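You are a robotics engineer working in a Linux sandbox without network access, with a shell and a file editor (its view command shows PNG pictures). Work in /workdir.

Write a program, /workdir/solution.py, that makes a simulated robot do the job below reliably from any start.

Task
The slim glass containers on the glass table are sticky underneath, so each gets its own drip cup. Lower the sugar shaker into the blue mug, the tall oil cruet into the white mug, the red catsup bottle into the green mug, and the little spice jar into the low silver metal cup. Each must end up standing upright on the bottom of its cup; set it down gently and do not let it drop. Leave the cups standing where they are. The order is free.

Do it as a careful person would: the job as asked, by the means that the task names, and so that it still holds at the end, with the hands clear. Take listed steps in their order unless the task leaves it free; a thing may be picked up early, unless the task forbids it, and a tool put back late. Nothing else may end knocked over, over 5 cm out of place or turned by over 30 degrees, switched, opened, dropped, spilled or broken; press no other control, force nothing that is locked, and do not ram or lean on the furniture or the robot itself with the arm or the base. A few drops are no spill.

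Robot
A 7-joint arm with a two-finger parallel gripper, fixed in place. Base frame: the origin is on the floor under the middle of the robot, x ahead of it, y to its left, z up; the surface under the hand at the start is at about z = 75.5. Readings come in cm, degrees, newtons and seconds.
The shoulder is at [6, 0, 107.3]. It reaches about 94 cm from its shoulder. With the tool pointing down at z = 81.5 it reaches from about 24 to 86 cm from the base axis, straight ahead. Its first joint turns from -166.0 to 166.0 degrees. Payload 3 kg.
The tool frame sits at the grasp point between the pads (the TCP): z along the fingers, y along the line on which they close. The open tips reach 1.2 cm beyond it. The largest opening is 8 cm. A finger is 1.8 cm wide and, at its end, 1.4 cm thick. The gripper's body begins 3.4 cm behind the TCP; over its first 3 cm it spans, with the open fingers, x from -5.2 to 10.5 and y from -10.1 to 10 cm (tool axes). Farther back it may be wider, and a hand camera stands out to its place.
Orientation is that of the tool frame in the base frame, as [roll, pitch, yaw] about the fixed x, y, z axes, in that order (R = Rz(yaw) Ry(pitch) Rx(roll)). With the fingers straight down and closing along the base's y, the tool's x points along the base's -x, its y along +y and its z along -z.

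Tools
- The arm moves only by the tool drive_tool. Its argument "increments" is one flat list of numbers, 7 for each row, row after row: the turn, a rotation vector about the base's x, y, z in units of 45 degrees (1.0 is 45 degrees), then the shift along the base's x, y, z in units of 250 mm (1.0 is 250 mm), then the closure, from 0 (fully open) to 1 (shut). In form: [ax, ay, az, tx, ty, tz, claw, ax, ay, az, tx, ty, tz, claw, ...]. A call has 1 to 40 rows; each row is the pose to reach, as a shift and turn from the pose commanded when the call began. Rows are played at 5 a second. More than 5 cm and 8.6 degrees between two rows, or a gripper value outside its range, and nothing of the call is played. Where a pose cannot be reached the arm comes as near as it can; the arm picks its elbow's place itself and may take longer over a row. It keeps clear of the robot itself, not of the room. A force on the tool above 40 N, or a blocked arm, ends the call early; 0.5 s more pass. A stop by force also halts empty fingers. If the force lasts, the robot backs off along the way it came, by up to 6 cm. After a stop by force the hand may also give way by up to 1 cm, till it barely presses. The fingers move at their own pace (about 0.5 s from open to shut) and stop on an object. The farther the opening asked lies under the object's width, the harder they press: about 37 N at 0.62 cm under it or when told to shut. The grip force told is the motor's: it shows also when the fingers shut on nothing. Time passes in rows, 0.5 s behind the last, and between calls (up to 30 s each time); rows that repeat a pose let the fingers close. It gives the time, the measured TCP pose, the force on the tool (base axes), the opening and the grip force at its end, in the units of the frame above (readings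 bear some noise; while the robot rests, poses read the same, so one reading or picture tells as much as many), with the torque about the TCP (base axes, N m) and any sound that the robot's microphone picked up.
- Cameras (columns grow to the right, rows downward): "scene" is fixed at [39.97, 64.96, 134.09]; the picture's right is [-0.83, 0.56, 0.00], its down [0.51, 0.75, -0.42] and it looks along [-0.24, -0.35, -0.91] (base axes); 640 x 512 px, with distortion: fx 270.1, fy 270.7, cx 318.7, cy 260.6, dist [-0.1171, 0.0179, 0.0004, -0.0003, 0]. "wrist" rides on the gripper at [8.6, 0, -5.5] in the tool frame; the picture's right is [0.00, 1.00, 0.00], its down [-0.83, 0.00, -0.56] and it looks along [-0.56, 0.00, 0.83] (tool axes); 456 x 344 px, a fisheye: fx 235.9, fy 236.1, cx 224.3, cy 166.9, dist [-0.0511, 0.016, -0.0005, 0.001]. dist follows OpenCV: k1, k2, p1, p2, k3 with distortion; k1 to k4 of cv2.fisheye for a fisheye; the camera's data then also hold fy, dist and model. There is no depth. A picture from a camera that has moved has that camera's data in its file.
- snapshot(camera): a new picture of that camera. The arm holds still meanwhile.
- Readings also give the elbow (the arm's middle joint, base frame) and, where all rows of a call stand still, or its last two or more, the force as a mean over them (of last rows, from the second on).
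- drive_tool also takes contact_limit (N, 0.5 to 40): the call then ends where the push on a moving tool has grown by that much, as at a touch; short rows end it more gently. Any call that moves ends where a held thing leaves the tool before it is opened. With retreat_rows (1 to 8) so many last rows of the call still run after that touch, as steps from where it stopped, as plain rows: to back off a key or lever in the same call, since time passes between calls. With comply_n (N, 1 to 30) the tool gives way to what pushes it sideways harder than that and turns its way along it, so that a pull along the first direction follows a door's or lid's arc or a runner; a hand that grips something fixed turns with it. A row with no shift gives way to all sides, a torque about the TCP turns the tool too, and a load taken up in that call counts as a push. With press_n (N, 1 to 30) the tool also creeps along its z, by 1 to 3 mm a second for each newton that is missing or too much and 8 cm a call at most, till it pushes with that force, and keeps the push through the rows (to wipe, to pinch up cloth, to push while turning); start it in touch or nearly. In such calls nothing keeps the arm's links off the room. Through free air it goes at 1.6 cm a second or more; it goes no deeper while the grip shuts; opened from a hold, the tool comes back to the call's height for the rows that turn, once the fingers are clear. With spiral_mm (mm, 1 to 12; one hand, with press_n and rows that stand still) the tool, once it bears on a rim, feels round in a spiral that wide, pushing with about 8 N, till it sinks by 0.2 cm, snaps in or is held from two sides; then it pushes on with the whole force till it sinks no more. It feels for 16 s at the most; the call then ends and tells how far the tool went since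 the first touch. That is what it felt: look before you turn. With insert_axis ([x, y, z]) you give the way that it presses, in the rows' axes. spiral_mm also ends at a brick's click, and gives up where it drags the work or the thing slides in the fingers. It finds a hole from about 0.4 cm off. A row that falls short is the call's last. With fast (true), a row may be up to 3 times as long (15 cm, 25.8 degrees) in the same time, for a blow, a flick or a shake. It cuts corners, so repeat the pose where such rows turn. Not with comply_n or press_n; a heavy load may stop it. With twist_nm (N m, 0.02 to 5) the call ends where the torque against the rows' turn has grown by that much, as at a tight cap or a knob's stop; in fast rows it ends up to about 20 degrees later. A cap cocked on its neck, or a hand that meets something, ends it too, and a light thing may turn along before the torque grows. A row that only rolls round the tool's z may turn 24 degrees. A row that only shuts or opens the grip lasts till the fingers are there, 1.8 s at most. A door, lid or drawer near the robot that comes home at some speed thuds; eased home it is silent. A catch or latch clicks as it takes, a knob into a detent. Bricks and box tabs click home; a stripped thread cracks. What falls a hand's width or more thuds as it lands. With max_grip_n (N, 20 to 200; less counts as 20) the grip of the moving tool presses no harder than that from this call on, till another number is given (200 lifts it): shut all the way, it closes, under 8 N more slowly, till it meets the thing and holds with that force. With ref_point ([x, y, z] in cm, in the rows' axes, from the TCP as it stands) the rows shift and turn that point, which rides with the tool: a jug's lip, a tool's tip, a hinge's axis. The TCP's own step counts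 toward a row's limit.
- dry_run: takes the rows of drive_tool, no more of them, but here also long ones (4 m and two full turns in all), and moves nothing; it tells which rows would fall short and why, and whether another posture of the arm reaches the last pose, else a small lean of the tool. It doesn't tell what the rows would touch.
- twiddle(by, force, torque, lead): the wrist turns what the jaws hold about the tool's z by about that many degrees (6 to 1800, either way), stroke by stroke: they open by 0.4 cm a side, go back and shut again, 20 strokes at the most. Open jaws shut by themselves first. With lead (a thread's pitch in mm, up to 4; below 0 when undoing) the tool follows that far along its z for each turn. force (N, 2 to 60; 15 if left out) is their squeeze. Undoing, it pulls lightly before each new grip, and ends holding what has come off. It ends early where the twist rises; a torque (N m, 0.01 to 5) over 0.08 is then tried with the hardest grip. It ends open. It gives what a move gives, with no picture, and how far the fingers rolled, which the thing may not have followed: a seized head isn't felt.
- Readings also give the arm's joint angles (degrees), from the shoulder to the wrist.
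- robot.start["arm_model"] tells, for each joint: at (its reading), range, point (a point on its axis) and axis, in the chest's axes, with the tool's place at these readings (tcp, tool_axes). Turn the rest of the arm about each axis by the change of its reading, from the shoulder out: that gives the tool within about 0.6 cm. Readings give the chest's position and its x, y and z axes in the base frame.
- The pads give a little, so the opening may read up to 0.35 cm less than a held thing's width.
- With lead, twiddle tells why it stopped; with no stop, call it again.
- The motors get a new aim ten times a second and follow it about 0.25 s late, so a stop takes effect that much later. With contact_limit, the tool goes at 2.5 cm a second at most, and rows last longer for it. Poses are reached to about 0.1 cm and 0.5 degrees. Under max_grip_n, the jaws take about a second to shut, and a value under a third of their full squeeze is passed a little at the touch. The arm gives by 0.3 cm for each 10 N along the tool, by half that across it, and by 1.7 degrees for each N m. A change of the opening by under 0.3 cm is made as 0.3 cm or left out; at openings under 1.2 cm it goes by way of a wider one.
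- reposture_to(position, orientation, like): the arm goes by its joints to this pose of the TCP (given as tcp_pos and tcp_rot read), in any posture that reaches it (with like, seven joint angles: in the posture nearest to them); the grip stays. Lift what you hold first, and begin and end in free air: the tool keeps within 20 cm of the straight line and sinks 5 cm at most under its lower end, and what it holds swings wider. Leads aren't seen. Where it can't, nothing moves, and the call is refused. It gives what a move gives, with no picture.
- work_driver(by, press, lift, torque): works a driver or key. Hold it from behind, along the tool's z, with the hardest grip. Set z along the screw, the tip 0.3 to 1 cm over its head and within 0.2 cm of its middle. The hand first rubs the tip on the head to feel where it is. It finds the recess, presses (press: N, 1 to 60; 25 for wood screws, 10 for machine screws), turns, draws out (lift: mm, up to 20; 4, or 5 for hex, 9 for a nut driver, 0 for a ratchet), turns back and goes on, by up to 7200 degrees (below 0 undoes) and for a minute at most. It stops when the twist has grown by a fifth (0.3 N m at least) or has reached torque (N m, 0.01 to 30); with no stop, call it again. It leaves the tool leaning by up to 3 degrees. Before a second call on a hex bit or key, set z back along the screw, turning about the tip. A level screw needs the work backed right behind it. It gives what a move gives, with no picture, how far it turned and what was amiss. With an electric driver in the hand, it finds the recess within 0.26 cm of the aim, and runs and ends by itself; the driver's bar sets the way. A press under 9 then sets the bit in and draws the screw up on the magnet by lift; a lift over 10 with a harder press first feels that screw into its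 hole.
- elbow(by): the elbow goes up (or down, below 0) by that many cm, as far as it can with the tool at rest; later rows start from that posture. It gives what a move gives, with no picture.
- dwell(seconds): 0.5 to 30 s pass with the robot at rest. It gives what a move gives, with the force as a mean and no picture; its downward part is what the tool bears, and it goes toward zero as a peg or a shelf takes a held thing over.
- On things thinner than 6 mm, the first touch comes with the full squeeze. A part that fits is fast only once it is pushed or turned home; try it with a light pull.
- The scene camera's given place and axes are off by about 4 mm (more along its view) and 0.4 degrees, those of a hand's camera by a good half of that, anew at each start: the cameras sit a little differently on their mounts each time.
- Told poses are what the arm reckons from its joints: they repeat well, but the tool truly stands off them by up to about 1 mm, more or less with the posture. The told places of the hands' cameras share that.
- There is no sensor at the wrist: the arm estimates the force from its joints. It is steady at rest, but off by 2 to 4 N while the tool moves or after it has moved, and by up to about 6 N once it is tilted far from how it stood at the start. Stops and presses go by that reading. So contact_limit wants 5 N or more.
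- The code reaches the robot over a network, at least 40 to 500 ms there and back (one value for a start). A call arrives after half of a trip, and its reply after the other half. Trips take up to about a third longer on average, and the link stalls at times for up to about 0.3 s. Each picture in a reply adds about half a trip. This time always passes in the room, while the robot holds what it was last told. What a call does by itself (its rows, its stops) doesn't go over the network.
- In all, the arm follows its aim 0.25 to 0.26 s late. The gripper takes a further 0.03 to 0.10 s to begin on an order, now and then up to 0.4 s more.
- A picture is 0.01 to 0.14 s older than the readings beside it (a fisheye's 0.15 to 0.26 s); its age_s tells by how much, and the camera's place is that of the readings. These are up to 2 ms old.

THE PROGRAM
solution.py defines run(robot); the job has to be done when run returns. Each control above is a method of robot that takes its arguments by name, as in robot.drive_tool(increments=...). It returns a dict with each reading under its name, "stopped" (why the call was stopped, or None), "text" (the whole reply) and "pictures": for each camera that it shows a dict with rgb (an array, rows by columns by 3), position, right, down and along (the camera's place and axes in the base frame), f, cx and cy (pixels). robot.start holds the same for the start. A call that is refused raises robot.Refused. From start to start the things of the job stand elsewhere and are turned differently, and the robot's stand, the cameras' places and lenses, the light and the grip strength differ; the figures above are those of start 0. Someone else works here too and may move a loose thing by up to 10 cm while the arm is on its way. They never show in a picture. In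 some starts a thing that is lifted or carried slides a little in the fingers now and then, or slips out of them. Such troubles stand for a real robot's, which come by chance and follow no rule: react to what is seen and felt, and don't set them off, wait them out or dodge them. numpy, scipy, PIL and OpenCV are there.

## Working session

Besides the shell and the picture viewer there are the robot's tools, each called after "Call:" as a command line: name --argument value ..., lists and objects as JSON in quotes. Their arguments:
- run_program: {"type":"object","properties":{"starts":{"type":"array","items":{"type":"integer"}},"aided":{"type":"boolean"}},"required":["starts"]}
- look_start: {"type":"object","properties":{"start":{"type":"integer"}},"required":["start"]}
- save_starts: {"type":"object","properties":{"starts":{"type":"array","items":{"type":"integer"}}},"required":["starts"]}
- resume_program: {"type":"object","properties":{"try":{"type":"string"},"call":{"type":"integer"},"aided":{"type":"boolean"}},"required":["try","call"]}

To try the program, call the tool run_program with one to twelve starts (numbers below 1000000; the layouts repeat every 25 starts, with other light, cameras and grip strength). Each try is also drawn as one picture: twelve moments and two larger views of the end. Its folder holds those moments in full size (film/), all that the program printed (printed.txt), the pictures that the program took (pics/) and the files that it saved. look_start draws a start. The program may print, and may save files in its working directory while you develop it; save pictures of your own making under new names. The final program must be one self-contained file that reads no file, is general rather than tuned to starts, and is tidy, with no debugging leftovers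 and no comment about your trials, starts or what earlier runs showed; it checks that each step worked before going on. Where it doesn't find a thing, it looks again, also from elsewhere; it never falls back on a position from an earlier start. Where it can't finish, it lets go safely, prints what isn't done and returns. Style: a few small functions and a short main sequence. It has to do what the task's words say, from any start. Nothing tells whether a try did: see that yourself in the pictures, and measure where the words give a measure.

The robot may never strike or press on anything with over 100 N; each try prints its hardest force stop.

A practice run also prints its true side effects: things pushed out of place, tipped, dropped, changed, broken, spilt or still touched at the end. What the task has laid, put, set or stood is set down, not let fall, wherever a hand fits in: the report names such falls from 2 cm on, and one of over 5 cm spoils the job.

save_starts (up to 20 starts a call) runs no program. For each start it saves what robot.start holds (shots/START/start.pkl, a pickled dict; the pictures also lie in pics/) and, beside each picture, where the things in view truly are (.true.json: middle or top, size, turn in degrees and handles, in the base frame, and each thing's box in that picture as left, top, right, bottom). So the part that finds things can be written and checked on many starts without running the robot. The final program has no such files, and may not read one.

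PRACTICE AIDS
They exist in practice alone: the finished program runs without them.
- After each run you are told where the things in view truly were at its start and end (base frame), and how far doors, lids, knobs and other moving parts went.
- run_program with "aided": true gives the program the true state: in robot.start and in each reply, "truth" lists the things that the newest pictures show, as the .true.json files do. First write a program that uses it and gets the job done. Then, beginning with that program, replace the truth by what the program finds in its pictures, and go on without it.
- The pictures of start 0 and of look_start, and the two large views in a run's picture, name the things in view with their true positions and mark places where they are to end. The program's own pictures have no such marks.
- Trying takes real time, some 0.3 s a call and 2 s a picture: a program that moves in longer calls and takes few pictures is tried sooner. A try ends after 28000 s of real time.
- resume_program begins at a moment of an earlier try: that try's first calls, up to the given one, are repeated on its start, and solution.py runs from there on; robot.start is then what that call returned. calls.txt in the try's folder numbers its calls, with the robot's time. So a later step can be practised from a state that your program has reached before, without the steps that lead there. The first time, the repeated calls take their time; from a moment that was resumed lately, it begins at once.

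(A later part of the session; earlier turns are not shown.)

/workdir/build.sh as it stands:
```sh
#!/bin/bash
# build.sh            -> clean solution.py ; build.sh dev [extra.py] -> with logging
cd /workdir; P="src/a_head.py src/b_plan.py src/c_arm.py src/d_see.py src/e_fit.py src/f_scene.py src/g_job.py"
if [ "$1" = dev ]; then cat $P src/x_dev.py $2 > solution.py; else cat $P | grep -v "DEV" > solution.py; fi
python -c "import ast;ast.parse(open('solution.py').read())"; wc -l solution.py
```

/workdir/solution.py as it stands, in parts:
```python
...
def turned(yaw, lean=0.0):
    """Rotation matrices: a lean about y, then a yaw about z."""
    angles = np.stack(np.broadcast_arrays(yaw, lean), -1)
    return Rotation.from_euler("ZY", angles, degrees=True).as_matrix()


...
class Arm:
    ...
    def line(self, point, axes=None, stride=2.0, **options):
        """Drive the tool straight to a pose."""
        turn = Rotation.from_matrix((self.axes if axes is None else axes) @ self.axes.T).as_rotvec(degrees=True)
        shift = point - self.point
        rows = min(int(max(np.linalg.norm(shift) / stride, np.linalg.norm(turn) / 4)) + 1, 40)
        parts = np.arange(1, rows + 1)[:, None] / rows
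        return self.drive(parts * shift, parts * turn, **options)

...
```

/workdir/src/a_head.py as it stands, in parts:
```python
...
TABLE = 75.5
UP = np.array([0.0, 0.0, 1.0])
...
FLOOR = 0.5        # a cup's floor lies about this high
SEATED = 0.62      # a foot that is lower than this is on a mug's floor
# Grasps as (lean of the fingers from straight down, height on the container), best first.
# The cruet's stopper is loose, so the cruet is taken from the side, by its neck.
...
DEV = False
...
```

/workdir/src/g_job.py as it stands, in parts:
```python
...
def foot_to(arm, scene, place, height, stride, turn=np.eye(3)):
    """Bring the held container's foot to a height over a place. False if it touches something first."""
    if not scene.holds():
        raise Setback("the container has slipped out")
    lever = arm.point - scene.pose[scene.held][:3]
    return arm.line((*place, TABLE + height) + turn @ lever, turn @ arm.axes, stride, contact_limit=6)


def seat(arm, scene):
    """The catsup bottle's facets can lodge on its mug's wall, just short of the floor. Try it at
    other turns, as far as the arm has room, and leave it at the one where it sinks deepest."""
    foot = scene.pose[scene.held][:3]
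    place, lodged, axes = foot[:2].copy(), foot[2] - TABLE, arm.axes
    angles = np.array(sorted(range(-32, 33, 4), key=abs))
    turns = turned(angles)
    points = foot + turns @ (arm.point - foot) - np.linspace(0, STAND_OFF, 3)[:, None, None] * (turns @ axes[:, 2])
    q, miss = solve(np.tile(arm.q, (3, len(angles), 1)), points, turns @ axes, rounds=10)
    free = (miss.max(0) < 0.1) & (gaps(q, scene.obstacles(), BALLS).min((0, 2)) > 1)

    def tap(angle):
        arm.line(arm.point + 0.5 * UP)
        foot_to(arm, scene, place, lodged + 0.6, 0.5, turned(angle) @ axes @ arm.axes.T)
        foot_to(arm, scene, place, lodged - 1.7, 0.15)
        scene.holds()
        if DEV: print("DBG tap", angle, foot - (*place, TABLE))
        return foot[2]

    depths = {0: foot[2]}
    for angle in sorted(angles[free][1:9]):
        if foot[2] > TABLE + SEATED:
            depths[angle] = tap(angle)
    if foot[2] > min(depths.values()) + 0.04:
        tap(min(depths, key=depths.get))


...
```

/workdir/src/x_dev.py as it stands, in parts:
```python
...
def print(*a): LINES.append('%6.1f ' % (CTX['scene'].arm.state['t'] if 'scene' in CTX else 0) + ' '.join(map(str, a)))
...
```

```bash
cd /workdir; python - <<'EOF'
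def sub(f,a,b):
    s=open(f).read(); assert s.count(a)==1,(f,a,s.count(a)); open(f,'w').write(s.replace(a,b))
sub('src/a_head.py','''SEATED = 0.62      # a foot that is lower than this is on a mug's floor
''','''SEATING = 0.36     # the catsup bottle sinks at least this far from its mug's wall to the floor
''')
sub('src/g_job.py','''        if foot[2] > TABLE + SEATED:
''','''        if max(depths.values()) - min(depths.values()) < SEATING:
''')
sub('src/g_job.py','''        arm.line(arm.point + 0.5 * UP)
        foot_to(arm, scene, place, lodged + 0.6, 0.5, turned(angle) @ axes @ arm.axes.T)
        foot_to(arm, scene, place, lodged - 1.7, 0.15)
''','''        arm.line(arm.point + 0.7 * UP)
        foot_to(arm, scene, place, level + 0.8, 0.5, turned(angle) @ axes @ arm.axes.T)
        foot_to(arm, scene, place, level - 1.5, 0.15)
''')
sub('src/g_job.py','place, lodged, axes =','place, level, axes =')
EOF
./build.sh; grep -n "SEAT" solution.py; python dev/unused.py; md5sum solution.py; cp solution.py dev/final_b.py; python -c "print([(n,n%25) for n in [520024+2001*k for k in range(25)]])"
```

```text
980 solution.py
29:SEATING = 0.36     # the catsup bottle sinks at least this far from its mug's wall to the floor
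69:SEAT = 80.7
564:    grid = square(110, 1).reshape(221, 221, 3).swapaxes(0, 1) + (40, 40, SEAT)
870:        if max(depths.values()) - min(depths.values()) < SEATING:
unused def run
[(28, 'plan_job'), (27, 'find_chair'), (25, 'plan_route'), (25, 'outline'), (24, 'seat'), (24, 'find_things'), (23, 'look'), (21, 'take'), (21, 'stations'), (21, 'set_down'), (20, 'refine'), (20, 'edge_marks')]
de9f7bc59934377ba9563e85eb0fb4c1  solution.py
[(520024, 24), (522025, 0), (524026, 1), (526027, 2), (528028, 3), (530029, 4), (532030, 5), (534031, 6), (536032, 7), (538033, 8), (540034, 9), (542035, 10), (544036, 11), (546037, 12), (548038, 13), (550039, 14), (552040, 15), (554041, 16), (556042, 17), (558043, 18), (560044, 19), (562045, 20), (564046, 21), (566047, 22), (568048, 23)]
```

Call:
run_program --starts '[520024,522025,524026,526027,528028,530029,532030,534031,536032,538033,540034,550039]' --aided false

```text
start 520024: the program ran to its end; ended at 265 s after 166 calls; force stops 0; side effects: none; picture: runs/026_start520024/film.png
truly, at the start (base frame, cm): sugar shaker middle [13.9, 34.9, 82.2], turned 91.0 degrees; spice jar middle [9.3, 86.2, 80.5], turned 58.0 degrees; grounds cup top [60.0, 66.8, 75.9], turned -1.0 degrees; oil cruet middle [19.2, 50.4, 86.5], turned -63.0 degrees; mug top [51.2, 45.4, 76.1], turned 173.0 degrees; catsup bottle middle [12.7, 62.2, 86.1], turned 135.0 degrees; mug top [41.4, 56.9, 76.1], turned 51.0 degrees; cruet stopper middle [19.2, 50.4, 100.8], turned -63.0 degrees; shaker cap middle [13.9, 34.9, 88.5], turned 91.0 degrees; mug middle [30.9, 38.5, 80.3], turned 147.0 degrees; mug middle [42.4, 58.1, 80.3], turned 51.0 degrees; mug middle [49.7, 45.6, 80.3], turned 173.0 degrees
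truly, at the end (base frame, cm): sugar shaker middle [32.2, 37.6, 82.8], turned 76.0 degrees; mug top [32.2, 37.6, 76.1], turned 147.0 degrees; spice jar middle [60.1, 66.9, 80.9], turned 53.0 degrees; oil cruet middle [51.1, 45.5, 87.1], turned -98.0 degrees; catsup bottle middle [41.4, 56.8, 86.7], turned 89.0 degrees; shaker cap middle [32.2, 37.6, 89.1], turned 76.0 degrees; cruet stopper middle [51.1, 45.5, 101.4], turned -98.0 degrees
The spice jar stands in the metal cup.
The sugar shaker stands in the blue mug.
The catsup bottle stands in the green mug.
The oil cruet stands in the white mug.

start 522025: the program ran to its end; ended at 381 s after 181 calls; force stops 0; side effects: none; picture: runs/026_start522025/film.png
truly, at the start (base frame, cm): sugar shaker middle [56.0, 30.2, 82.2], turned 116.0 degrees; mug top [57.5, 44.1, 76.1], turned -175.0 degrees; spice jar middle [14.3, 49.7, 80.5], turned 22.0 degrees; grounds cup top [46.5, 73.9, 75.9], turned 72.0 degrees; oil cruet middle [38.3, 45.3, 86.5], turned -105.0 degrees; catsup bottle middle [25.0, 48.0, 86.1], turned -180.0 degrees; mug top [45.1, 61.8, 76.1], turned -91.0 degrees; cruet stopper middle [38.3, 45.3, 100.8], turned -105.0 degrees
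truly, at the end (base frame, cm): sugar shaker middle [57.5, 44.1, 82.8], turned 124.0 degrees; spice jar middle [46.4, 73.9, 80.9], turned 90.0 degrees; oil cruet middle [59.9, 70.4, 87.1], turned -131.0 degrees; catsup bottle middle [45.1, 61.8, 86.7], turned 161.0 degrees
The spice jar stands in the metal cup.
The sugar shaker stands in the blue mug.
The catsup bottle stands in the green mug.
The oil cruet stands in the white mug.

start 524026: the program ran to its end; ended at 268 s after 167 calls; force stops 0; side effects: none; picture: runs/026_start524026/film.png
truly, at the start (base frame, cm): sugar shaker middle [38.5, 8.3, 82.2], turned 43.0 degrees; spice jar middle [23.1, 56.4, 80.5], turned -21.0 degrees; grounds cup top [75.8, 56.0, 75.9], turned -156.0 degrees; oil cruet middle [28.0, 31.7, 86.5], turned 135.0 degrees; catsup bottle middle [26.9, 41.0, 86.1], turned 135.0 degrees; cruet stopper middle [28.0, 31.7, 100.8], turned 135.0 degrees; shaker cap middle [38.5, 8.3, 88.5], turned 43.0 degrees; mug middle [43.5, 42.9, 80.3], turned -38.0 degrees; mug middle [53.8, 16.5, 80.3], turned 142.0 degrees; mug middle [63.9, 35.8, 80.3], turned -119.0 degrees; shopping list middle [53.0, -4.9, 75.6], its own corners [[60.4, -4.8, 75.5], [49.4, 1.5, 75.5], [45.6, -5.1, 75.5], [56.6, -11.4, 75.5]], 100% lying open
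truly, at the end (base frame, cm): sugar shaker middle [55.0, 15.5, 82.8], turned 55.0 degrees; spice jar middle [75.7, 56.0, 80.9], turned 38.0 degrees; grounds cup top [75.8, 56.0, 75.9], turned -156.0 degrees; oil cruet middle [64.5, 37.3, 87.1], turned 100.0 degrees; catsup bottle middle [42.2, 43.8, 86.7], turned 107.0 degrees
The spice jar stands in the metal cup.
The sugar shaker stands in the blue mug.
The catsup bottle stands in the green mug.
The oil cruet stands in the white mug.

start 526027: the program ran to its end; ended at 277 s after 170 calls; force stops 0; side effects: none; picture: runs/026_start526027/film.png
truly, at the start (base frame, cm): sugar shaker middle [78.0, -4.6, 82.2], turned 40.0 degrees; mug top [75.8, 10.9, 76.1], turned 5.0 degrees; spice jar middle [39.6, 24.0, 80.5], turned 112.0 degrees; grounds cup top [67.0, 55.9, 75.9], turned -41.0 degrees; oil cruet middle [60.8, 4.7, 86.5], turned -43.0 degrees; mug top [81.9, 24.2, 76.1], turned 147.0 degrees; catsup bottle middle [45.0, 13.0, 86.1], turned 180.0 degrees; mug top [61.4, 20.7, 76.1], turned 112.0 degrees; iron chair middle [33.2, 57.8, 73.0], turned -90.0 degrees; mug middle [60.8, 22.1, 80.3], turned 112.0 degrees
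truly, at the end (base frame, cm): sugar shaker middle [76.0, 10.8, 82.8], turned 52.0 degrees; spice jar middle [67.0, 55.7, 80.9], turned 157.0 degrees; grounds cup top [67.0, 55.9, 75.9], turned -41.0 degrees; oil cruet middle [82.0, 24.0, 87.1], turned -68.0 degrees; catsup bottle middle [61.4, 20.6, 86.7], turned -178.0 degrees
The spice jar stands in the metal cup.
The sugar shaker stands in the blue mug.
The catsup bottle stands in the green mug.
The oil cruet stands in the white mug.

start 528028: the program ran to its end; ended at 271 s after 161 calls; force stops 0; side effects: none; picture: runs/026_start528028/film.png
truly, at the start (base frame, cm): sugar shaker middle [45.8, 40.5, 82.2], turned 31.0 degrees; mug top [57.3, 44.0, 76.1], turned 5.0 degrees; spice jar middle [14.4, 61.8, 80.5], turned 87.0 degrees; grounds cup top [56.9, 60.8, 75.9], turned -2.0 degrees; oil cruet middle [37.0, 46.0, 86.5], turned -163.0 degrees; mug top [35.6, 57.4, 76.1], turned 87.0 degrees; catsup bottle middle [20.0, 48.0, 86.1], turned 180.0 degrees; mug top [26.0, 65.0, 76.1], turned 180.0 degrees; cruet stopper middle [37.0, 46.0, 100.8], turned -163.0 degrees; mug middle [24.5, 65.0, 80.3], turned 180.0 degrees; mug middle [35.7, 58.9, 80.3], turned 87.0 degrees; shaker cap middle [45.8, 40.5, 88.5], turned 31.0 degrees
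truly, at the end (base frame, cm): sugar shaker middle [57.4, 44.0, 82.8], turned 23.0 degrees; mug top [57.3, 44.0, 76.1], turned 5.0 degrees; spice jar middle [56.9, 60.9, 80.9], turned 89.0 degrees; oil cruet middle [35.6, 57.5, 87.1], turned -156.0 degrees; catsup bottle middle [26.0, 65.0, 86.7], turned 179.0 degrees; cruet stopper middle [35.6, 57.5, 101.4], turned -156.0 degrees; shaker cap middle [57.4, 44.0, 89.1], turned 23.0 degrees
The spice jar stands in the metal cup.
The sugar shaker stands in the blue mug.
The catsup bottle stands in the green mug.
The oil cruet stands in the white mug.

start 530029: the program ran to its end; ended at 304 s after 182 calls; force stops 0; side effects: none; picture: runs/026_start530029/film.png
truly, at the start (base frame, cm): sugar shaker middle [26.4, 31.5, 82.2], turned 41.0 degrees; spice jar middle [23.2, 67.2, 80.5], turned -36.0 degrees; oil cruet middle [22.8, 46.7, 86.5], turned 93.0 degrees; mug top [51.6, 53.5, 76.1], turned -138.0 degrees; catsup bottle middle [26.9, 55.2, 86.1], turned 135.0 degrees; cruet stopper middle [22.8, 46.7, 100.8], turned 93.0 degrees; shaker cap middle [26.4, 31.5, 88.5], turned 41.0 degrees
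truly, at the end (base frame, cm): sugar shaker middle [54.7, 34.5, 82.8], turned 23.0 degrees; spice jar middle [60.8, 59.6, 80.9], turned 57.0 degrees; oil cruet middle [51.6, 53.5, 87.1], turned 56.0 degrees; catsup bottle middle [38.7, 63.0, 86.7], turned 128.0 degrees
The spice jar stands in the metal cup.
The sugar shaker stands in the blue mug.
The catsup bottle stands in the green mug.
The oil cruet stands in the white mug.

start 532030: the program ran to its end; ended at 327 s after 177 calls; force stops 0; side effects: none; picture: runs/026_start532030/film.png
truly, at the start (base frame, cm): sugar shaker middle [48.5, 43.5, 82.2], turned 127.0 degrees; mug top [51.9, 54.3, 76.1], turned 62.0 degrees; spice jar middle [7.1, 63.1, 80.5], turned 75.0 degrees; grounds cup top [41.8, 76.8, 75.9], turned -111.0 degrees; oil cruet middle [28.8, 43.3, 86.5], turned 75.0 degrees; mug top [38.7, 58.2, 76.1], turned -96.0 degrees; catsup bottle middle [20.0, 53.0, 86.1], turned 180.0 degrees; mug top [21.2, 63.4, 76.1], turned -11.0 degrees; cruet stopper middle [28.8, 43.3, 100.8], turned 75.0 degrees; mug middle [22.8, 63.1, 80.3], turned -11.0 degrees
truly, at the end (base frame, cm): sugar shaker middle [51.9, 54.3, 82.8], turned 101.0 degrees; spice jar middle [41.9, 76.7, 80.9], turned 173.0 degrees; oil cruet middle [38.8, 58.4, 87.1], turned 65.0 degrees; catsup bottle middle [21.2, 63.4, 86.7], turned 169.0 degrees; cruet stopper middle [38.8, 58.4, 101.4], turned 65.0 degrees
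The spice jar stands in the metal cup.
The sugar shaker stands in the blue mug.
The catsup bottle stands in the green mug.
The oil cruet stands in the white mug.

start 534031: the program ran to its end; ended at 337 s after 181 calls; force stops 0; side effects: none; picture: runs/026_start534031/film.png
truly, at the start (base frame, cm): sugar shaker middle [30.7, 40.2, 82.2], turned -14.0 degrees; spice jar middle [16.8, 79.8, 80.5], turned -113.0 degrees; grounds cup top [54.7, 70.7, 75.9], turned 58.0 degrees; oil cruet middle [13.3, 49.8, 86.5], turned 161.0 degrees; mug top [25.0, 54.9, 76.1], turned 56.0 degrees; catsup bottle middle [12.7, 62.2, 86.1], turned 135.0 degrees; mug top [42.1, 60.5, 76.1], turned 33.0 degrees; shaker cap middle [30.7, 40.2, 88.5], turned -14.0 degrees; shopping list middle [38.9, 16.3, 75.6], its own corners [[46.3, 16.4, 75.5], [35.3, 22.7, 75.5], [31.5, 16.2, 75.5], [42.5, 9.8, 75.5]], 100% lying open; mug middle [50.9, 47.7, 80.3], turned 105.0 degrees; cruet stopper middle [13.3, 49.8, 100.8], turned 161.0 degrees; mug middle [25.9, 56.2, 80.3], turned 56.0 degrees; quilted mat middle [65.6, 29.0, 75.7], its own corners [[69.8, 55.0, 75.8], [41.1, 24.0, 75.7], [61.4, 3.9, 75.0], [90.0, 34.8, 75.7]], 100% lying open; mug middle [43.5, 61.4, 80.3], turned 33.0 degrees
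truly, at the end (base frame, cm): sugar shaker middle [51.2, 46.2, 82.8], turned -27.0 degrees; spice jar middle [54.7, 70.8, 80.9], turned -29.0 degrees; oil cruet middle [24.9, 54.7, 87.1], turned 145.0 degrees; catsup bottle middle [42.2, 60.6, 86.7], turned 102.0 degrees; shaker cap middle [51.2, 46.2, 89.1], turned -27.0 degrees; cruet stopper middle [24.9, 54.7, 101.4], turned 145.0 degrees
truly, parts that move: glass cleaner bottle trigger turns from 0 (shut) to 20 (open) degrees: -0 at the start, -0 to -0 on the way, -0 at the end
The spice jar stands in the metal cup.
The sugar shaker stands in the blue mug.
The catsup bottle stands in the green mug.
The oil cruet stands in the white mug.

start 536032: the program ran to its end; ended at 325 s after 189 calls; force stops 0; side effects: none; picture: runs/026_start536032/film.png
truly, at the start (base frame, cm): sugar shaker middle [39.4, 18.2, 82.2], turned -31.0 degrees; spice jar middle [54.3, 64.9, 80.5], turned 112.0 degrees; grounds cup top [89.9, 18.9, 75.9], turned 15.0 degrees; oil cruet middle [67.4, 34.3, 86.5], turned -171.0 degrees; mug top [57.2, 40.3, 76.1], turned -155.0 degrees; catsup bottle middle [53.0, 55.0, 86.1], turned 90.0 degrees; shaker cap middle [39.4, 18.2, 88.5], turned -31.0 degrees; cruet stopper middle [67.4, 34.3, 100.8], turned -171.0 degrees; shopping list middle [39.0, 4.0, 75.6], its own corners [[44.3, -1.2, 75.5], [41.0, 11.1, 75.5], [33.7, 9.2, 75.5], [37.0, -3.1, 75.5]], 100% lying open; mug middle [63.5, 17.4, 80.3], turned 156.0 degrees; mug middle [55.8, 39.6, 80.3], turned -155.0 degrees; quilted mat middle [66.9, -5.9, 75.7], its own corners [[88.3, 9.6, 75.8], [46.1, 7.9, 75.7], [46.2, -20.7, 75.0], [88.3, -19.1, 75.7]], 100% lying open
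truly, at the end (base frame, cm): sugar shaker middle [64.9, 16.8, 82.8], turned -46.0 degrees; spice jar middle [90.0, 18.9, 80.9], turned 81.0 degrees; oil cruet middle [57.2, 40.2, 87.1], turned -166.0 degrees; catsup bottle middle [69.9, 49.0, 86.7], turned 89.0 degrees; cruet stopper middle [57.2, 40.2, 101.4], turned -166.0 degrees
The spice jar stands in the metal cup.
The sugar shaker stands in the blue mug.
The catsup bottle stands in the green mug.
The oil cruet stands in the white mug.

start 538033: the program ran to its end; ended at 343 s after 182 calls; force stops 0; side effects: none; picture: runs/026_start538033/film.png
truly, at the start (base frame, cm): sugar shaker middle [47.6, 15.2, 82.2], turned -15.0 degrees; spice jar middle [23.3, 55.4, 80.5], turned 92.0 degrees; grounds cup top [74.6, 50.4, 75.9], turned 22.0 degrees; oil cruet middle [35.6, 21.4, 86.5], turned 178.0 degrees; mug top [39.9, 35.9, 76.1], turned -58.0 degrees; catsup bottle middle [26.9, 41.0, 86.1], turned 135.0 degrees; mug top [43.1, 48.8, 76.1], turned 135.0 degrees; cruet stopper middle [35.6, 21.4, 100.8], turned 178.0 degrees; mug middle [40.7, 34.6, 80.3], turned -58.0 degrees
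truly, at the end (base frame, cm): sugar shaker middle [55.1, 29.7, 82.8], turned 8.0 degrees; spice jar middle [74.5, 50.4, 80.9], turned 67.0 degrees; grounds cup top [74.6, 50.4, 75.9], turned 22.0 degrees; oil cruet middle [39.9, 35.9, 87.1], turned -155.0 degrees; catsup bottle middle [43.1, 48.8, 86.7], turned 136.0 degrees
The spice jar stands in the metal cup.
The sugar shaker stands in the blue mug.
The catsup bottle stands in the green mug.
The oil cruet stands in the white mug.

start 540034: the program ran to its end; ended at 335 s after 197 calls; force stops 0; side effects: none; picture: runs/026_start540034/film.png
truly, at the start (base frame, cm): sugar shaker middle [41.1, 39.2, 82.2], turned 120.0 degrees; spice jar middle [13.8, 60.1, 80.5], turned 143.0 degrees; grounds cup top [46.3, 81.0, 75.9], turned -63.0 degrees; oil cruet middle [51.8, 38.7, 86.5], turned 20.0 degrees; mug top [38.4, 50.6, 76.1], turned 142.0 degrees; catsup bottle middle [20.0, 48.0, 86.1], turned -180.0 degrees; mug top [26.0, 65.0, 76.1], turned 180.0 degrees
truly, at the end (base frame, cm): sugar shaker middle [57.5, 61.0, 82.8], turned -167.0 degrees; spice jar middle [46.3, 81.0, 80.9], turned -159.0 degrees; grounds cup top [46.3, 81.0, 75.9], turned -63.0 degrees; oil cruet middle [38.4, 50.4, 87.1], turned 37.0 degrees; catsup bottle middle [26.0, 65.0, 86.7], turned 178.0 degrees; cruet stopper middle [38.4, 50.4, 101.4], turned 37.0 degrees
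The spice jar stands in the metal cup.
The sugar shaker stands in the blue mug.
The catsup bottle stands in the green mug.
The oil cruet stands in the white mug.

start 550039: the program ran to its end; ended at 269 s after 169 calls; force stops 0; side effects: none; picture: runs/026_start550039/film.png
truly, at the start (base frame, cm): sugar shaker middle [34.2, 35.5, 82.2], turned 36.0 degrees; spice jar middle [18.0, 63.2, 80.5], turned 166.0 degrees; oil cruet middle [37.3, 47.2, 86.5], turned -111.0 degrees; catsup bottle middle [25.0, 48.0, 86.1], turned 180.0 degrees; mug top [31.0, 65.0, 76.1], turned 180.0 degrees; cruet stopper middle [37.3, 47.2, 100.8], turned -111.0 degrees; shaker cap middle [34.2, 35.5, 88.5], turned 36.0 degrees; mug middle [43.4, 58.8, 80.3], turned 110.0 degrees; mug middle [63.5, 51.9, 80.3], turned -54.0 degrees; mug middle [29.5, 65.0, 80.3], turned 180.0 degrees; tin cup middle [54.0, 73.1, 78.5], turned -47.0 degrees
truly, at the end (base frame, cm): sugar shaker middle [62.5, 53.2, 82.8], turned 48.0 degrees; spice jar middle [54.0, 73.1, 80.9], turned -176.0 degrees; grounds cup top [54.0, 73.1, 75.9], turned -47.0 degrees; oil cruet middle [43.8, 57.4, 87.1], turned -126.0 degrees; catsup bottle middle [31.0, 65.0, 86.7], turned -180.0 degrees
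The spice jar stands in the metal cup.
The sugar shaker stands in the blue mug.
The catsup bottle stands in the green mug.
The oil cruet stands in the white mug.
```

```bash
cd /workdir; md5sum solution.py dev/final_b.py runs/026_start550039/solution.py; ls runs | tail -14; grep -c "DEV\|DBG" solution.py
```

```text
de9f7bc59934377ba9563e85eb0fb4c1  solution.py
de9f7bc59934377ba9563e85eb0fb4c1  dev/final_b.py
de9f7bc59934377ba9563e85eb0fb4c1  runs/026_start550039/solution.py
025_start332022
025_start333023
026_start520024
026_start522025
026_start524026
026_start526027
026_start528028
026_start530029
026_start532030
026_start534031
026_start536032
026_start538033
026_start540034
026_start550039
0
```

Call:
run_program --starts '[542035,544036,546037,548038,552040,554041,556042,558043,560044,562045,564046,566047]' --aided false

```text
start 542035: the program ran to its end; ended at 320 s after 183 calls; force stops 0; side effects: none; picture: runs/027_start542035/film.png
truly, at the start (base frame, cm): sugar shaker middle [27.4, 33.5, 82.2], turned 147.0 degrees; mug top [48.2, 48.2, 76.1], turned 84.0 degrees; spice jar middle [3.6, 46.7, 80.5], turned 40.0 degrees; grounds cup top [40.5, 71.3, 75.9], turned 22.0 degrees; oil cruet middle [16.5, 34.0, 86.5], turned -3.0 degrees; mug top [33.9, 48.2, 76.1], turned -130.0 degrees; catsup bottle middle [15.0, 43.0, 86.1], turned 180.0 degrees; mug top [19.4, 54.7, 76.1], turned 151.0 degrees; shaker cap middle [27.4, 33.5, 88.5], turned 147.0 degrees; cruet stopper middle [16.5, 34.0, 100.8], turned -3.0 degrees; mug middle [32.9, 47.0, 80.3], turned -130.0 degrees; mug middle [48.4, 49.7, 80.3], turned 84.0 degrees; shopping list middle [66.0, 29.0, 75.6], its own corners [[71.2, 34.3, 75.5], [58.9, 31.0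, 75.5], [60.9, 23.7, 75.5], [73.1, 26.9, 75.5]], 100% lying open; mug middle [18.1, 55.5, 80.3], turned 151.0 degrees
truly, at the end (base frame, cm): sugar shaker middle [48.2, 48.2, 82.8], turned 148.0 degrees; spice jar middle [40.6, 71.4, 80.9], turned -149.0 degrees; oil cruet middle [33.7, 48.4, 87.1], turned -27.0 degrees; catsup bottle middle [19.4, 54.7, 86.7], turned -173.0 degrees; cruet stopper middle [33.7, 48.4, 101.4], turned -27.0 degrees
The spice jar stands in the metal cup.
The sugar shaker stands in the blue mug.
The catsup bottle stands in the green mug.
The oil cruet stands in the white mug.

start 544036: the program ran to its end; ended at 307 s after 174 calls; force stops 0; side effects: none; picture: runs/027_start544036/film.png
truly, at the start (base frame, cm): sugar shaker middle [31.7, 40.2, 82.2], turned 2.0 degrees; spice jar middle [45.1, 68.9, 80.5], turned 4.0 degrees; grounds cup top [87.6, 20.8, 75.9], turned -168.0 degrees; oil cruet middle [39.9, 22.7, 86.5], turned -57.0 degrees; catsup bottle middle [48.0, 60.0, 86.1], turned 90.0 degrees; mug top [65.0, 54.0, 76.1], turned 90.0 degrees; cruet stopper middle [39.9, 22.7, 100.8], turned -57.0 degrees; shaker cap middle [31.7, 40.2, 88.5], turned 2.0 degrees; mug middle [53.1, 41.7, 80.3], turned 71.0 degrees; shopping list middle [34.0, 9.0, 75.6], its own corners [[39.3, 3.9, 75.5], [36.0, 16.1, 75.5], [28.7, 14.2, 75.5], [32.0, 1.9, 75.5]], 100% lying open; mug middle [68.6, 22.5, 80.3], turned 43.0 degrees
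truly, at the end (base frame, cm): sugar shaker middle [67.5, 21.4, 82.8], turned -33.0 degrees; spice jar middle [87.6, 21.0, 80.9], turned -46.0 degrees; grounds cup top [87.6, 20.8, 75.9], turned -168.0 degrees; oil cruet middle [52.7, 40.4, 87.1], turned -33.0 degrees; catsup bottle middle [64.9, 54.2, 86.7], turned 89.0 degrees; shaker cap middle [67.5, 21.4, 89.1], turned -33.0 degrees; cruet stopper middle [52.7, 40.4, 101.4], turned -33.0 degrees
The spice jar stands in the metal cup.
The sugar shaker stands in the blue mug.
The catsup bottle stands in the green mug.
The oil cruet stands in the white mug.

start 546037: the program ran to its end; ended at 324 s after 183 calls; force stops 0; side effects: none; picture: runs/027_start546037/film.png
truly, at the start (base frame, cm): sugar shaker middle [33.5, 13.0, 82.2], turned -4.0 degrees; spice jar middle [63.4, 61.2, 80.5], turned -61.0 degrees; grounds cup top [95.9, 7.8, 75.9], turned -10.0 degrees; oil cruet middle [45.8, 35.5, 86.5], turned -93.0 degrees; mug top [62.8, 31.9, 76.1], turned 116.0 degrees; catsup bottle middle [53.0, 45.0, 86.1], turned 90.0 degrees; mug top [76.7, 22.6, 76.1], turned -5.0 degrees; cruet stopper middle [45.8, 35.5, 100.8], turned -93.0 degrees; shaker cap middle [33.5, 13.0, 88.5], turned -4.0 degrees; mug middle [62.1, 33.3, 80.3], turned 116.0 degrees; mug middle [51.4, 11.9, 80.3], turned 79.0 degrees
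truly, at the end (base frame, cm): sugar shaker middle [51.2, 10.5, 82.8], turned -22.0 degrees; mug top [51.1, 10.4, 76.1], turned 79.0 degrees; spice jar middle [95.9, 7.7, 80.9], turned -58.0 degrees; grounds cup top [95.9, 7.8, 75.9], turned -10.0 degrees; oil cruet middle [63.0, 32.0, 87.1], turned -118.0 degrees; mug top [62.8, 31.9, 76.1], turned 116.0 degrees; catsup bottle middle [76.7, 22.6, 86.7], turned 66.0 degrees; mug top [76.7, 22.6, 76.1], turned -5.0 degrees; cruet stopper middle [63.0, 32.0, 101.4], turned -118.0 degrees; shaker cap middle [51.2, 10.5, 89.1], turned -22.0 degrees
truly, parts that move: glass cleaner bottle trigger turns from 0 (shut) to 20 (open) degrees: -0 at the start, -0 to -0 on the way, -0 at the end
The spice jar stands in the metal cup.
The sugar shaker stands in the blue mug.
The catsup bottle stands in the green mug.
The oil cruet stands in the white mug.

start 548038: the program ran to its end; ended at 353 s after 174 calls; force stops 0; side effects: none; picture: runs/027_start548038/film.png
truly, at the start (base frame, cm): sugar shaker middle [37.8, 27.3, 82.2], turned 77.0 degrees; mug top [54.2, 50.6, 76.1], turned 100.0 degrees; spice jar middle [12.7, 41.9, 80.5], turned -94.0 degrees; grounds cup top [43.7, 60.5, 75.9], turned -1.0 degrees; oil cruet middle [33.8, 37.5, 86.5], turned 100.0 degrees; mug top [41.8, 49.2, 76.1], turned -91.0 degrees; catsup bottle middle [20.0, 43.0, 86.1], turned -180.0 degrees; mug top [21.9, 56.7, 76.1], turned -7.0 degrees; cruet stopper middle [33.8, 37.5, 100.8], turned 100.0 degrees; mug middle [23.4, 56.5, 80.3], turned -7.0 degrees; shaker cap middle [37.8, 27.3, 88.5], turned 77.0 degrees; mug middle [41.8, 47.6, 80.3], turned -91.0 degrees
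truly, at the end (base frame, cm): sugar shaker middle [54.2, 50.6, 82.8], turned 97.0 degrees; spice jar middle [43.7, 60.6, 80.9], turned -39.0 degrees; oil cruet middle [41.9, 49.2, 87.1], turned 89.0 degrees; catsup bottle middle [21.9, 56.7, 86.7], turned 173.0 degrees; cruet stopper middle [41.9, 49.2, 101.4], turned 89.0 degrees
The spice jar stands in the metal cup.
The sugar shaker stands in the blue mug.
The catsup bottle stands in the green mug.
The oil cruet stands in the white mug.

start 552040: the program ran to its end; ended at 281 s after 182 calls; force stops 0; side effects: none; picture: runs/027_start552040/film.png
truly, at the start (base frame, cm): sugar shaker middle [51.7, 18.3, 82.2], turned 94.0 degrees; mug top [39.2, 25.3, 76.1], turned 67.0 degrees; spice jar middle [19.2, 50.1, 80.5], turned -100.0 degrees; grounds cup top [77.8, 49.1, 75.9], turned 133.0 degrees; oil cruet middle [26.2, 29.8, 86.5], turned -159.0 degrees; mug top [51.5, 33.6, 76.1], turned -25.0 degrees; catsup bottle middle [26.9, 41.0, 86.1], turned 135.0 degrees; mug top [35.4, 48.1, 76.1], turned 45.0 degrees; shaker cap middle [51.7, 18.3, 88.5], turned 94.0 degrees; shopping list middle [53.0, -4.9, 75.6], its own corners [[60.4, -4.8, 75.5], [49.4, 1.5, 75.5], [45.6, -5.1, 75.5], [56.6, -11.4, 75.5]], 100% lying open; mug middle [39.8, 26.7, 80.3], turned 67.0 degrees; quilted mat middle [79.8, 7.7, 75.7], its own corners [[83.9, 33.8, 75.8], [55.3, 2.8, 75.7], [75.5, -17.3, 75.0], [104.2, 13.6, 75.7]], 100% lying open; cruet stopper middle [26.2, 29.8, 100.8], turned -159.0 degrees; mug middle [53.0, 32.9, 80.3], turned -25.0 degrees
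truly, at the end (base frame, cm): sugar shaker middle [39.2, 25.4, 82.8], turned 112.0 degrees; spice jar middle [77.8, 49.1, 80.9], turned -83.0 degrees; grounds cup top [77.8, 49.1, 75.9], turned 133.0 degrees; oil cruet middle [51.5, 33.8, 87.1], turned 174.0 degrees; catsup bottle middle [35.3, 48.1, 86.7], turned 117.0 degrees; cruet stopper middle [51.5, 33.8, 101.4], turned 174.0 degrees
The spice jar stands in the metal cup.
The sugar shaker stands in the blue mug.
The catsup bottle stands in the green mug.
The oil cruet stands in the white mug.

start 554041: the program ran to its end; ended at 318 s after 167 calls; force stops 0; side effects: none; picture: runs/027_start554041/film.png
truly, at the start (base frame, cm): sugar shaker middle [43.2, 27.6, 82.2], turned 149.0 degrees; mug top [53.6, 51.1, 76.1], turned 133.0 degrees; spice jar middle [11.9, 39.6, 80.5], turned -173.0 degrees; grounds cup top [48.1, 71.2, 75.9], turned -49.0 degrees; oil cruet middle [39.6, 36.5, 86.5], turned -66.0 degrees; mug top [34.4, 54.9, 76.1], turned 9.0 degrees; catsup bottle middle [20.0, 43.0, 86.1], turned -180.0 degrees; mug top [23.0, 54.7, 76.1], turned -153.0 degrees; mug middle [21.6, 54.0, 80.3], turned -153.0 degrees; cruet stopper middle [39.6, 36.5, 100.8], turned -66.0 degrees; mug middle [35.9, 55.1, 80.3], turned 9.0 degrees; shaker cap middle [43.2, 27.6, 88.5], turned 149.0 degrees
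truly, at the end (base frame, cm): sugar shaker middle [53.6, 51.0, 82.8], turned 121.0 degrees; spice jar middle [48.1, 71.2, 80.9], turned 83.0 degrees; grounds cup top [48.1, 71.2, 75.9], turned -49.0 degrees; oil cruet middle [34.4, 54.9, 87.1], turned -57.0 degrees; catsup bottle middle [23.0, 54.7, 86.7], turned 171.0 degrees
The spice jar stands in the metal cup.
The sugar shaker stands in the blue mug.
The catsup bottle stands in the green mug.
The oil cruet stands in the white mug.

start 556042: the program ran to its end; ended at 310 s after 194 calls; force stops 0; side effects: none; picture: runs/027_start556042/film.png
truly, at the start (base frame, cm): sugar shaker middle [58.5, 40.3, 82.2], turned 83.0 degrees; mug top [59.6, 65.3, 76.1], turned -174.0 degrees; spice jar middle [6.9, 65.8, 80.5], turned 145.0 degrees; grounds cup top [42.5, 77.4, 75.9], turned 71.0 degrees; oil cruet middle [30.9, 48.8, 86.5], turned -3.0 degrees; catsup bottle middle [20.0, 53.0, 86.1], turned -180.0 degrees; mug top [22.8, 63.8, 76.1], turned 84.0 degrees; cruet stopper middle [30.9, 48.8, 100.8], turned -3.0 degrees; mug middle [23.0, 65.3, 80.3], turned 84.0 degrees
truly, at the end (base frame, cm): sugar shaker middle [59.6, 65.4, 82.8], turned 96.0 degrees; mug top [59.6, 65.3, 76.1], turned -174.0 degrees; spice jar middle [42.6, 77.3, 80.9], turned -162.0 degrees; grounds cup top [42.5, 77.4, 75.9], turned 71.0 degrees; oil cruet middle [39.0, 58.0, 87.1], turned -12.0 degrees; catsup bottle middle [22.8, 63.8, 86.7], turned -168.0 degrees; mug top [22.8, 63.8, 76.1], turned 84.0 degrees
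The spice jar stands in the metal cup.
The sugar shaker stands in the blue mug.
The catsup bottle stands in the green mug.
The oil cruet stands in the white mug.

start 558043: the program ran to its end; ended at 276 s after 172 calls; force stops 0; side effects: none; picture: runs/027_start558043/film.png
truly, at the start (base frame, cm): sugar shaker middle [45.8, 14.6, 82.2], turned 93.0 degrees; mug top [56.0, 24.6, 76.1], turned -101.0 degrees; spice jar middle [34.2, 68.5, 80.5], turned 123.0 degrees; grounds cup top [77.9, 49.7, 75.9], turned -45.0 degrees; oil cruet middle [37.9, 35.6, 86.5], turned -110.0 degrees; mug top [49.8, 42.1, 76.1], turned -144.0 degrees; catsup bottle middle [33.9, 48.1, 86.1], turned 135.0 degrees; mug top [50.2, 55.9, 76.1], turned 135.0 degrees; cruet stopper middle [37.9, 35.6, 100.8], turned -110.0 degrees; mug middle [48.5, 41.2, 80.3], turned -144.0 degrees; mug middle [49.1, 57.0, 80.3], turned 135.0 degrees; shaker cap middle [45.8, 14.6, 88.5], turned 93.0 degrees
truly, at the end (base frame, cm): sugar shaker middle [56.0, 24.6, 82.8], turned 97.0 degrees; spice jar middle [77.8, 49.8, 80.9], turned 105.0 degrees; grounds cup top [77.9, 49.7, 75.9], turned -44.0 degrees; oil cruet middle [49.9, 42.3, 87.1], turned -129.0 degrees; catsup bottle middle [50.2, 55.8, 86.7], turned 136.0 degrees; shaker cap middle [56.0, 24.6, 89.1], turned 97.0 degrees
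The spice jar stands in the metal cup.
The sugar shaker stands in the blue mug.
The catsup bottle stands in the green mug.
The oil cruet stands in the white mug.

start 560044: the program ran to its end; ended at 299 s after 183 calls; force stops 0; side effects: none; picture: runs/027_start560044/film.png
truly, at the start (base frame, cm): sugar shaker middle [43.8, 9.4, 82.2], turned 74.0 degrees; mug top [51.1, 45.0, 76.1], turned 38.0 degrees; spice jar middle [26.7, 69.1, 80.5], turned 113.0 degrees; oil cruet middle [31.5, 38.0, 86.5], turned -80.0 degrees; mug top [57.7, 36.6, 76.1], turned -42.0 degrees; catsup bottle middle [26.9, 48.1, 86.1], turned 135.0 degrees; mug top [36.6, 52.3, 76.1], turned 135.0 degrees; cruet stopper middle [31.5, 38.0, 100.8], turned -80.0 degrees; mug middle [35.5, 53.4, 80.3], turned 135.0 degrees
truly, at the end (base frame, cm): sugar shaker middle [50.9, 45.1, 82.8], turned 88.0 degrees; mug top [51.1, 45.0, 76.1], turned 38.0 degrees; spice jar middle [75.8, 47.6, 80.9], turned 112.0 degrees; grounds cup top [75.8, 47.5, 75.9], turned 118.0 degrees; oil cruet middle [57.7, 36.9, 87.1], turned -116.0 degrees; catsup bottle middle [36.5, 52.3, 86.7], turned 134.0 degrees; mug top [36.5, 52.3, 76.1], turned 135.0 degrees
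The spice jar stands in the metal cup.
The sugar shaker stands in the blue mug.
The catsup bottle stands in the green mug.
The oil cruet stands in the white mug.

start 562045: the program ran to its end; ended at 328 s after 195 calls; force stops 0; side effects: none; picture: runs/027_start562045/film.png
truly, at the start (base frame, cm): sugar shaker middle [42.6, 36.7, 82.2], turned 104.0 degrees; mug top [56.0, 73.0, 76.1], turned -93.0 degrees; spice jar middle [6.3, 57.6, 80.5], turned 32.0 degrees; grounds cup top [44.5, 78.7, 75.9], turned -132.0 degrees; oil cruet middle [19.1, 43.4, 86.5], turned 26.0 degrees; mug top [49.8, 50.4, 76.1], turned -166.0 degrees; catsup bottle middle [15.0, 53.0, 86.1], turned -180.0 degrees; mug top [37.3, 64.4, 76.1], turned 179.0 degrees; cruet stopper middle [19.1, 43.4, 100.8], turned 26.0 degrees
truly, at the end (base frame, cm): sugar shaker middle [55.8, 73.0, 82.8], turned 97.0 degrees; mug top [56.0, 73.0, 76.1], turned -93.0 degrees; spice jar middle [44.4, 78.7, 80.9], turned 55.0 degrees; grounds cup top [44.5, 78.7, 75.9], turned -132.0 degrees; oil cruet middle [49.7, 50.4, 87.1], turned -21.0 degrees; catsup bottle middle [37.3, 64.4, 86.7], turned 178.0 degrees; cruet stopper middle [49.7, 50.4, 101.4], turned -21.0 degrees
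The spice jar stands in the metal cup.
The sugar shaker stands in the blue mug.
The catsup bottle stands in the green mug.
The oil cruet stands in the white mug.

start 564046: the program ran to its end; ended at 334 s after 190 calls; force stops 0; side effects: none; picture: runs/027_start564046/film.png
truly, at the start (base frame, cm): sugar shaker middle [46.4, 21.5, 82.2], turned 4.0 degrees; mug top [68.2, 23.4, 76.1], turned -73.0 degrees; spice jar middle [49.7, 68.2, 80.5], turned -153.0 degrees; grounds cup top [84.0, 21.5, 75.9], turned -151.0 degrees; oil cruet middle [51.0, 51.1, 86.5], turned -107.0 degrees; catsup bottle middle [48.0, 60.0, 86.1], turned 90.0 degrees; mug top [69.1, 37.2, 76.1], turned 151.0 degrees; cruet stopper middle [51.0, 51.1, 100.8], turned -107.0 degrees; shaker cap middle [46.4, 21.5, 88.5], turned 4.0 degrees; mug middle [46.2, 34.1, 80.3], turned -176.0 degrees
truly, at the end (base frame, cm): sugar shaker middle [68.3, 23.5, 82.8], turned -3.0 degrees; mug top [68.2, 23.4, 76.1], turned -73.0 degrees; spice jar middle [84.1, 21.6, 80.9], turned 170.0 degrees; oil cruet middle [47.7, 34.4, 87.1], turned -119.0 degrees; catsup bottle middle [69.1, 37.4, 86.7], turned 77.0 degrees; cruet stopper middle [47.7, 34.4, 101.4], turned -119.0 degrees
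The spice jar stands in the metal cup.
The sugar shaker stands in the blue mug.
The catsup bottle stands in the green mug.
The oil cruet stands in the white mug.

start 566047: the program ran to its end; ended at 308 s after 182 calls; force stops 0; side effects: none; picture: runs/027_start566047/film.png
truly, at the start (base frame, cm): sugar shaker middle [44.2, 30.8, 82.2], turned 33.0 degrees; mug top [52.5, 54.4, 76.1], turned -2.0 degrees; spice jar middle [13.0, 59.4, 80.5], turned 137.0 degrees; grounds cup top [44.6, 75.3, 75.9], turned -173.0 degrees; oil cruet middle [56.0, 38.3, 86.5], turned -5.0 degrees; mug top [37.7, 49.7, 76.1], turned 80.0 degrees; catsup bottle middle [20.0, 48.0, 86.1], turned 180.0 degrees; mug top [26.0, 65.0, 76.1], turned 180.0 degrees; shaker cap middle [44.2, 30.8, 88.5], turned 33.0 degrees; cruet stopper middle [56.0, 38.3, 100.8], turned -5.0 degrees; mug middle [38.0, 51.2, 80.3], turned 80.0 degrees; shopping list middle [71.0, 34.0, 75.6], its own corners [[76.2, 39.3, 75.5], [63.9, 36.0, 75.5], [65.9, 28.7, 75.5], [78.1, 31.9, 75.5]], 100% lying open
truly, at the end (base frame, cm): sugar shaker middle [52.5, 54.4, 82.8], turned 56.0 degrees; spice jar middle [44.8, 75.2, 80.9], turned -132.0 degrees; grounds cup top [44.6, 75.3, 75.9], turned -173.0 degrees; oil cruet middle [37.6, 50.0, 87.1], turned 18.0 degrees; catsup bottle middle [26.0, 65.0, 86.7], turned -146.0 degrees; mug top [26.0, 65.0, 76.1], turned 180.0 degrees; cruet stopper middle [37.6, 50.0, 101.4], turned 18.0 degrees
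The spice jar stands in the metal cup.
The sugar shaker stands in the blue mug.
The catsup bottle stands in the green mug.
The oil cruet stands in the white mug.
```

Call:
run_program --starts '[568048]' --aided false

```text
start 568048: the program ran to its end; ended at 362 s after 176 calls; force stops 0; side effects: none; picture: runs/028_start568048/film.png
truly, at the start (base frame, cm): sugar shaker middle [32.8, 28.4, 82.2], turned 51.0 degrees; mug top [58.6, 41.9, 76.1], turned 37.0 degrees; spice jar middle [21.6, 67.9, 80.5], turned 75.0 degrees; grounds cup top [60.7, 64.0, 75.9], turned -29.0 degrees; oil cruet middle [22.3, 38.6, 86.5], turned -175.0 degrees; mug top [33.7, 47.5, 76.1], turned -143.0 degrees; catsup bottle middle [19.8, 55.2, 86.1], turned 135.0 degrees; mug top [54.7, 54.8, 76.1], turned 134.0 degrees; cruet stopper middle [22.3, 38.6, 100.8], turned -175.0 degrees; shaker cap middle [32.8, 28.4, 88.5], turned 51.0 degrees; mug middle [32.4, 46.6, 80.3], turned -143.0 degrees
truly, at the end (base frame, cm): sugar shaker middle [58.5, 41.9, 82.8], turned 43.0 degrees; spice jar middle [60.7, 64.1, 80.9], turned -165.0 degrees; grounds cup top [60.7, 64.0, 75.9], turned -29.0 degrees; oil cruet middle [33.6, 47.6, 87.1], turned 170.0 degrees; catsup bottle middle [54.7, 54.8, 86.7], turned 97.0 degrees; cruet stopper middle [33.6, 47.6, 101.4], turned 170.0 degrees; shaker cap middle [58.5, 41.9, 89.1], turned 43.0 degrees
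The spice jar stands in the metal cup.
The sugar shaker stands in the blue mug.
The catsup bottle stands in the green mug.
The oil cruet stands in the white mug.
```

```bash
cd /workdir; md5sum solution.py; grep -l "Setback" runs/02[678]_*/printed.txt | wc -l; ls -d runs/02[678]_* | wc -l; ls runs | tail -1; grep -n "^import\|^from" solution.py
```

```text
de9f7bc59934377ba9563e85eb0fb4c1  solution.py
0
25
028_start568048
7:import functools
8:import itertools
10:import cv2
11:import numpy as np
12:from scipy.spatial.transform import Rotation
```

```bash
cd /workdir && md5sum solution.py dev/final_b.py && wc -l solution.py && python3 -m py_compile solution.py && echo compiled && ls runs | tail -30 && grep -n -i -E "open\(|pickle|truth|DEV|imwrite|np\.save|np\.load" solution.py | head
```

```text
de9f7bc59934377ba9563e85eb0fb4c1  solution.py
de9f7bc59934377ba9563e85eb0fb4c1  dev/final_b.py
980 solution.py
compiled
025_start329019
025_start330020
025_start331021
025_start332022
025_start333023
026_start520024
026_start522025
026_start524026
026_start526027
026_start528028
026_start530029
026_start532030
026_start534031
026_start536032
026_start538033
026_start540034
026_start550039
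027_start542035
027_start544036
027_start546037
027_start548038
027_start552040
027_start554041
027_start556042
027_start558043
027_start560044
027_start562045
027_start564046
027_start566047
028_start568048
```

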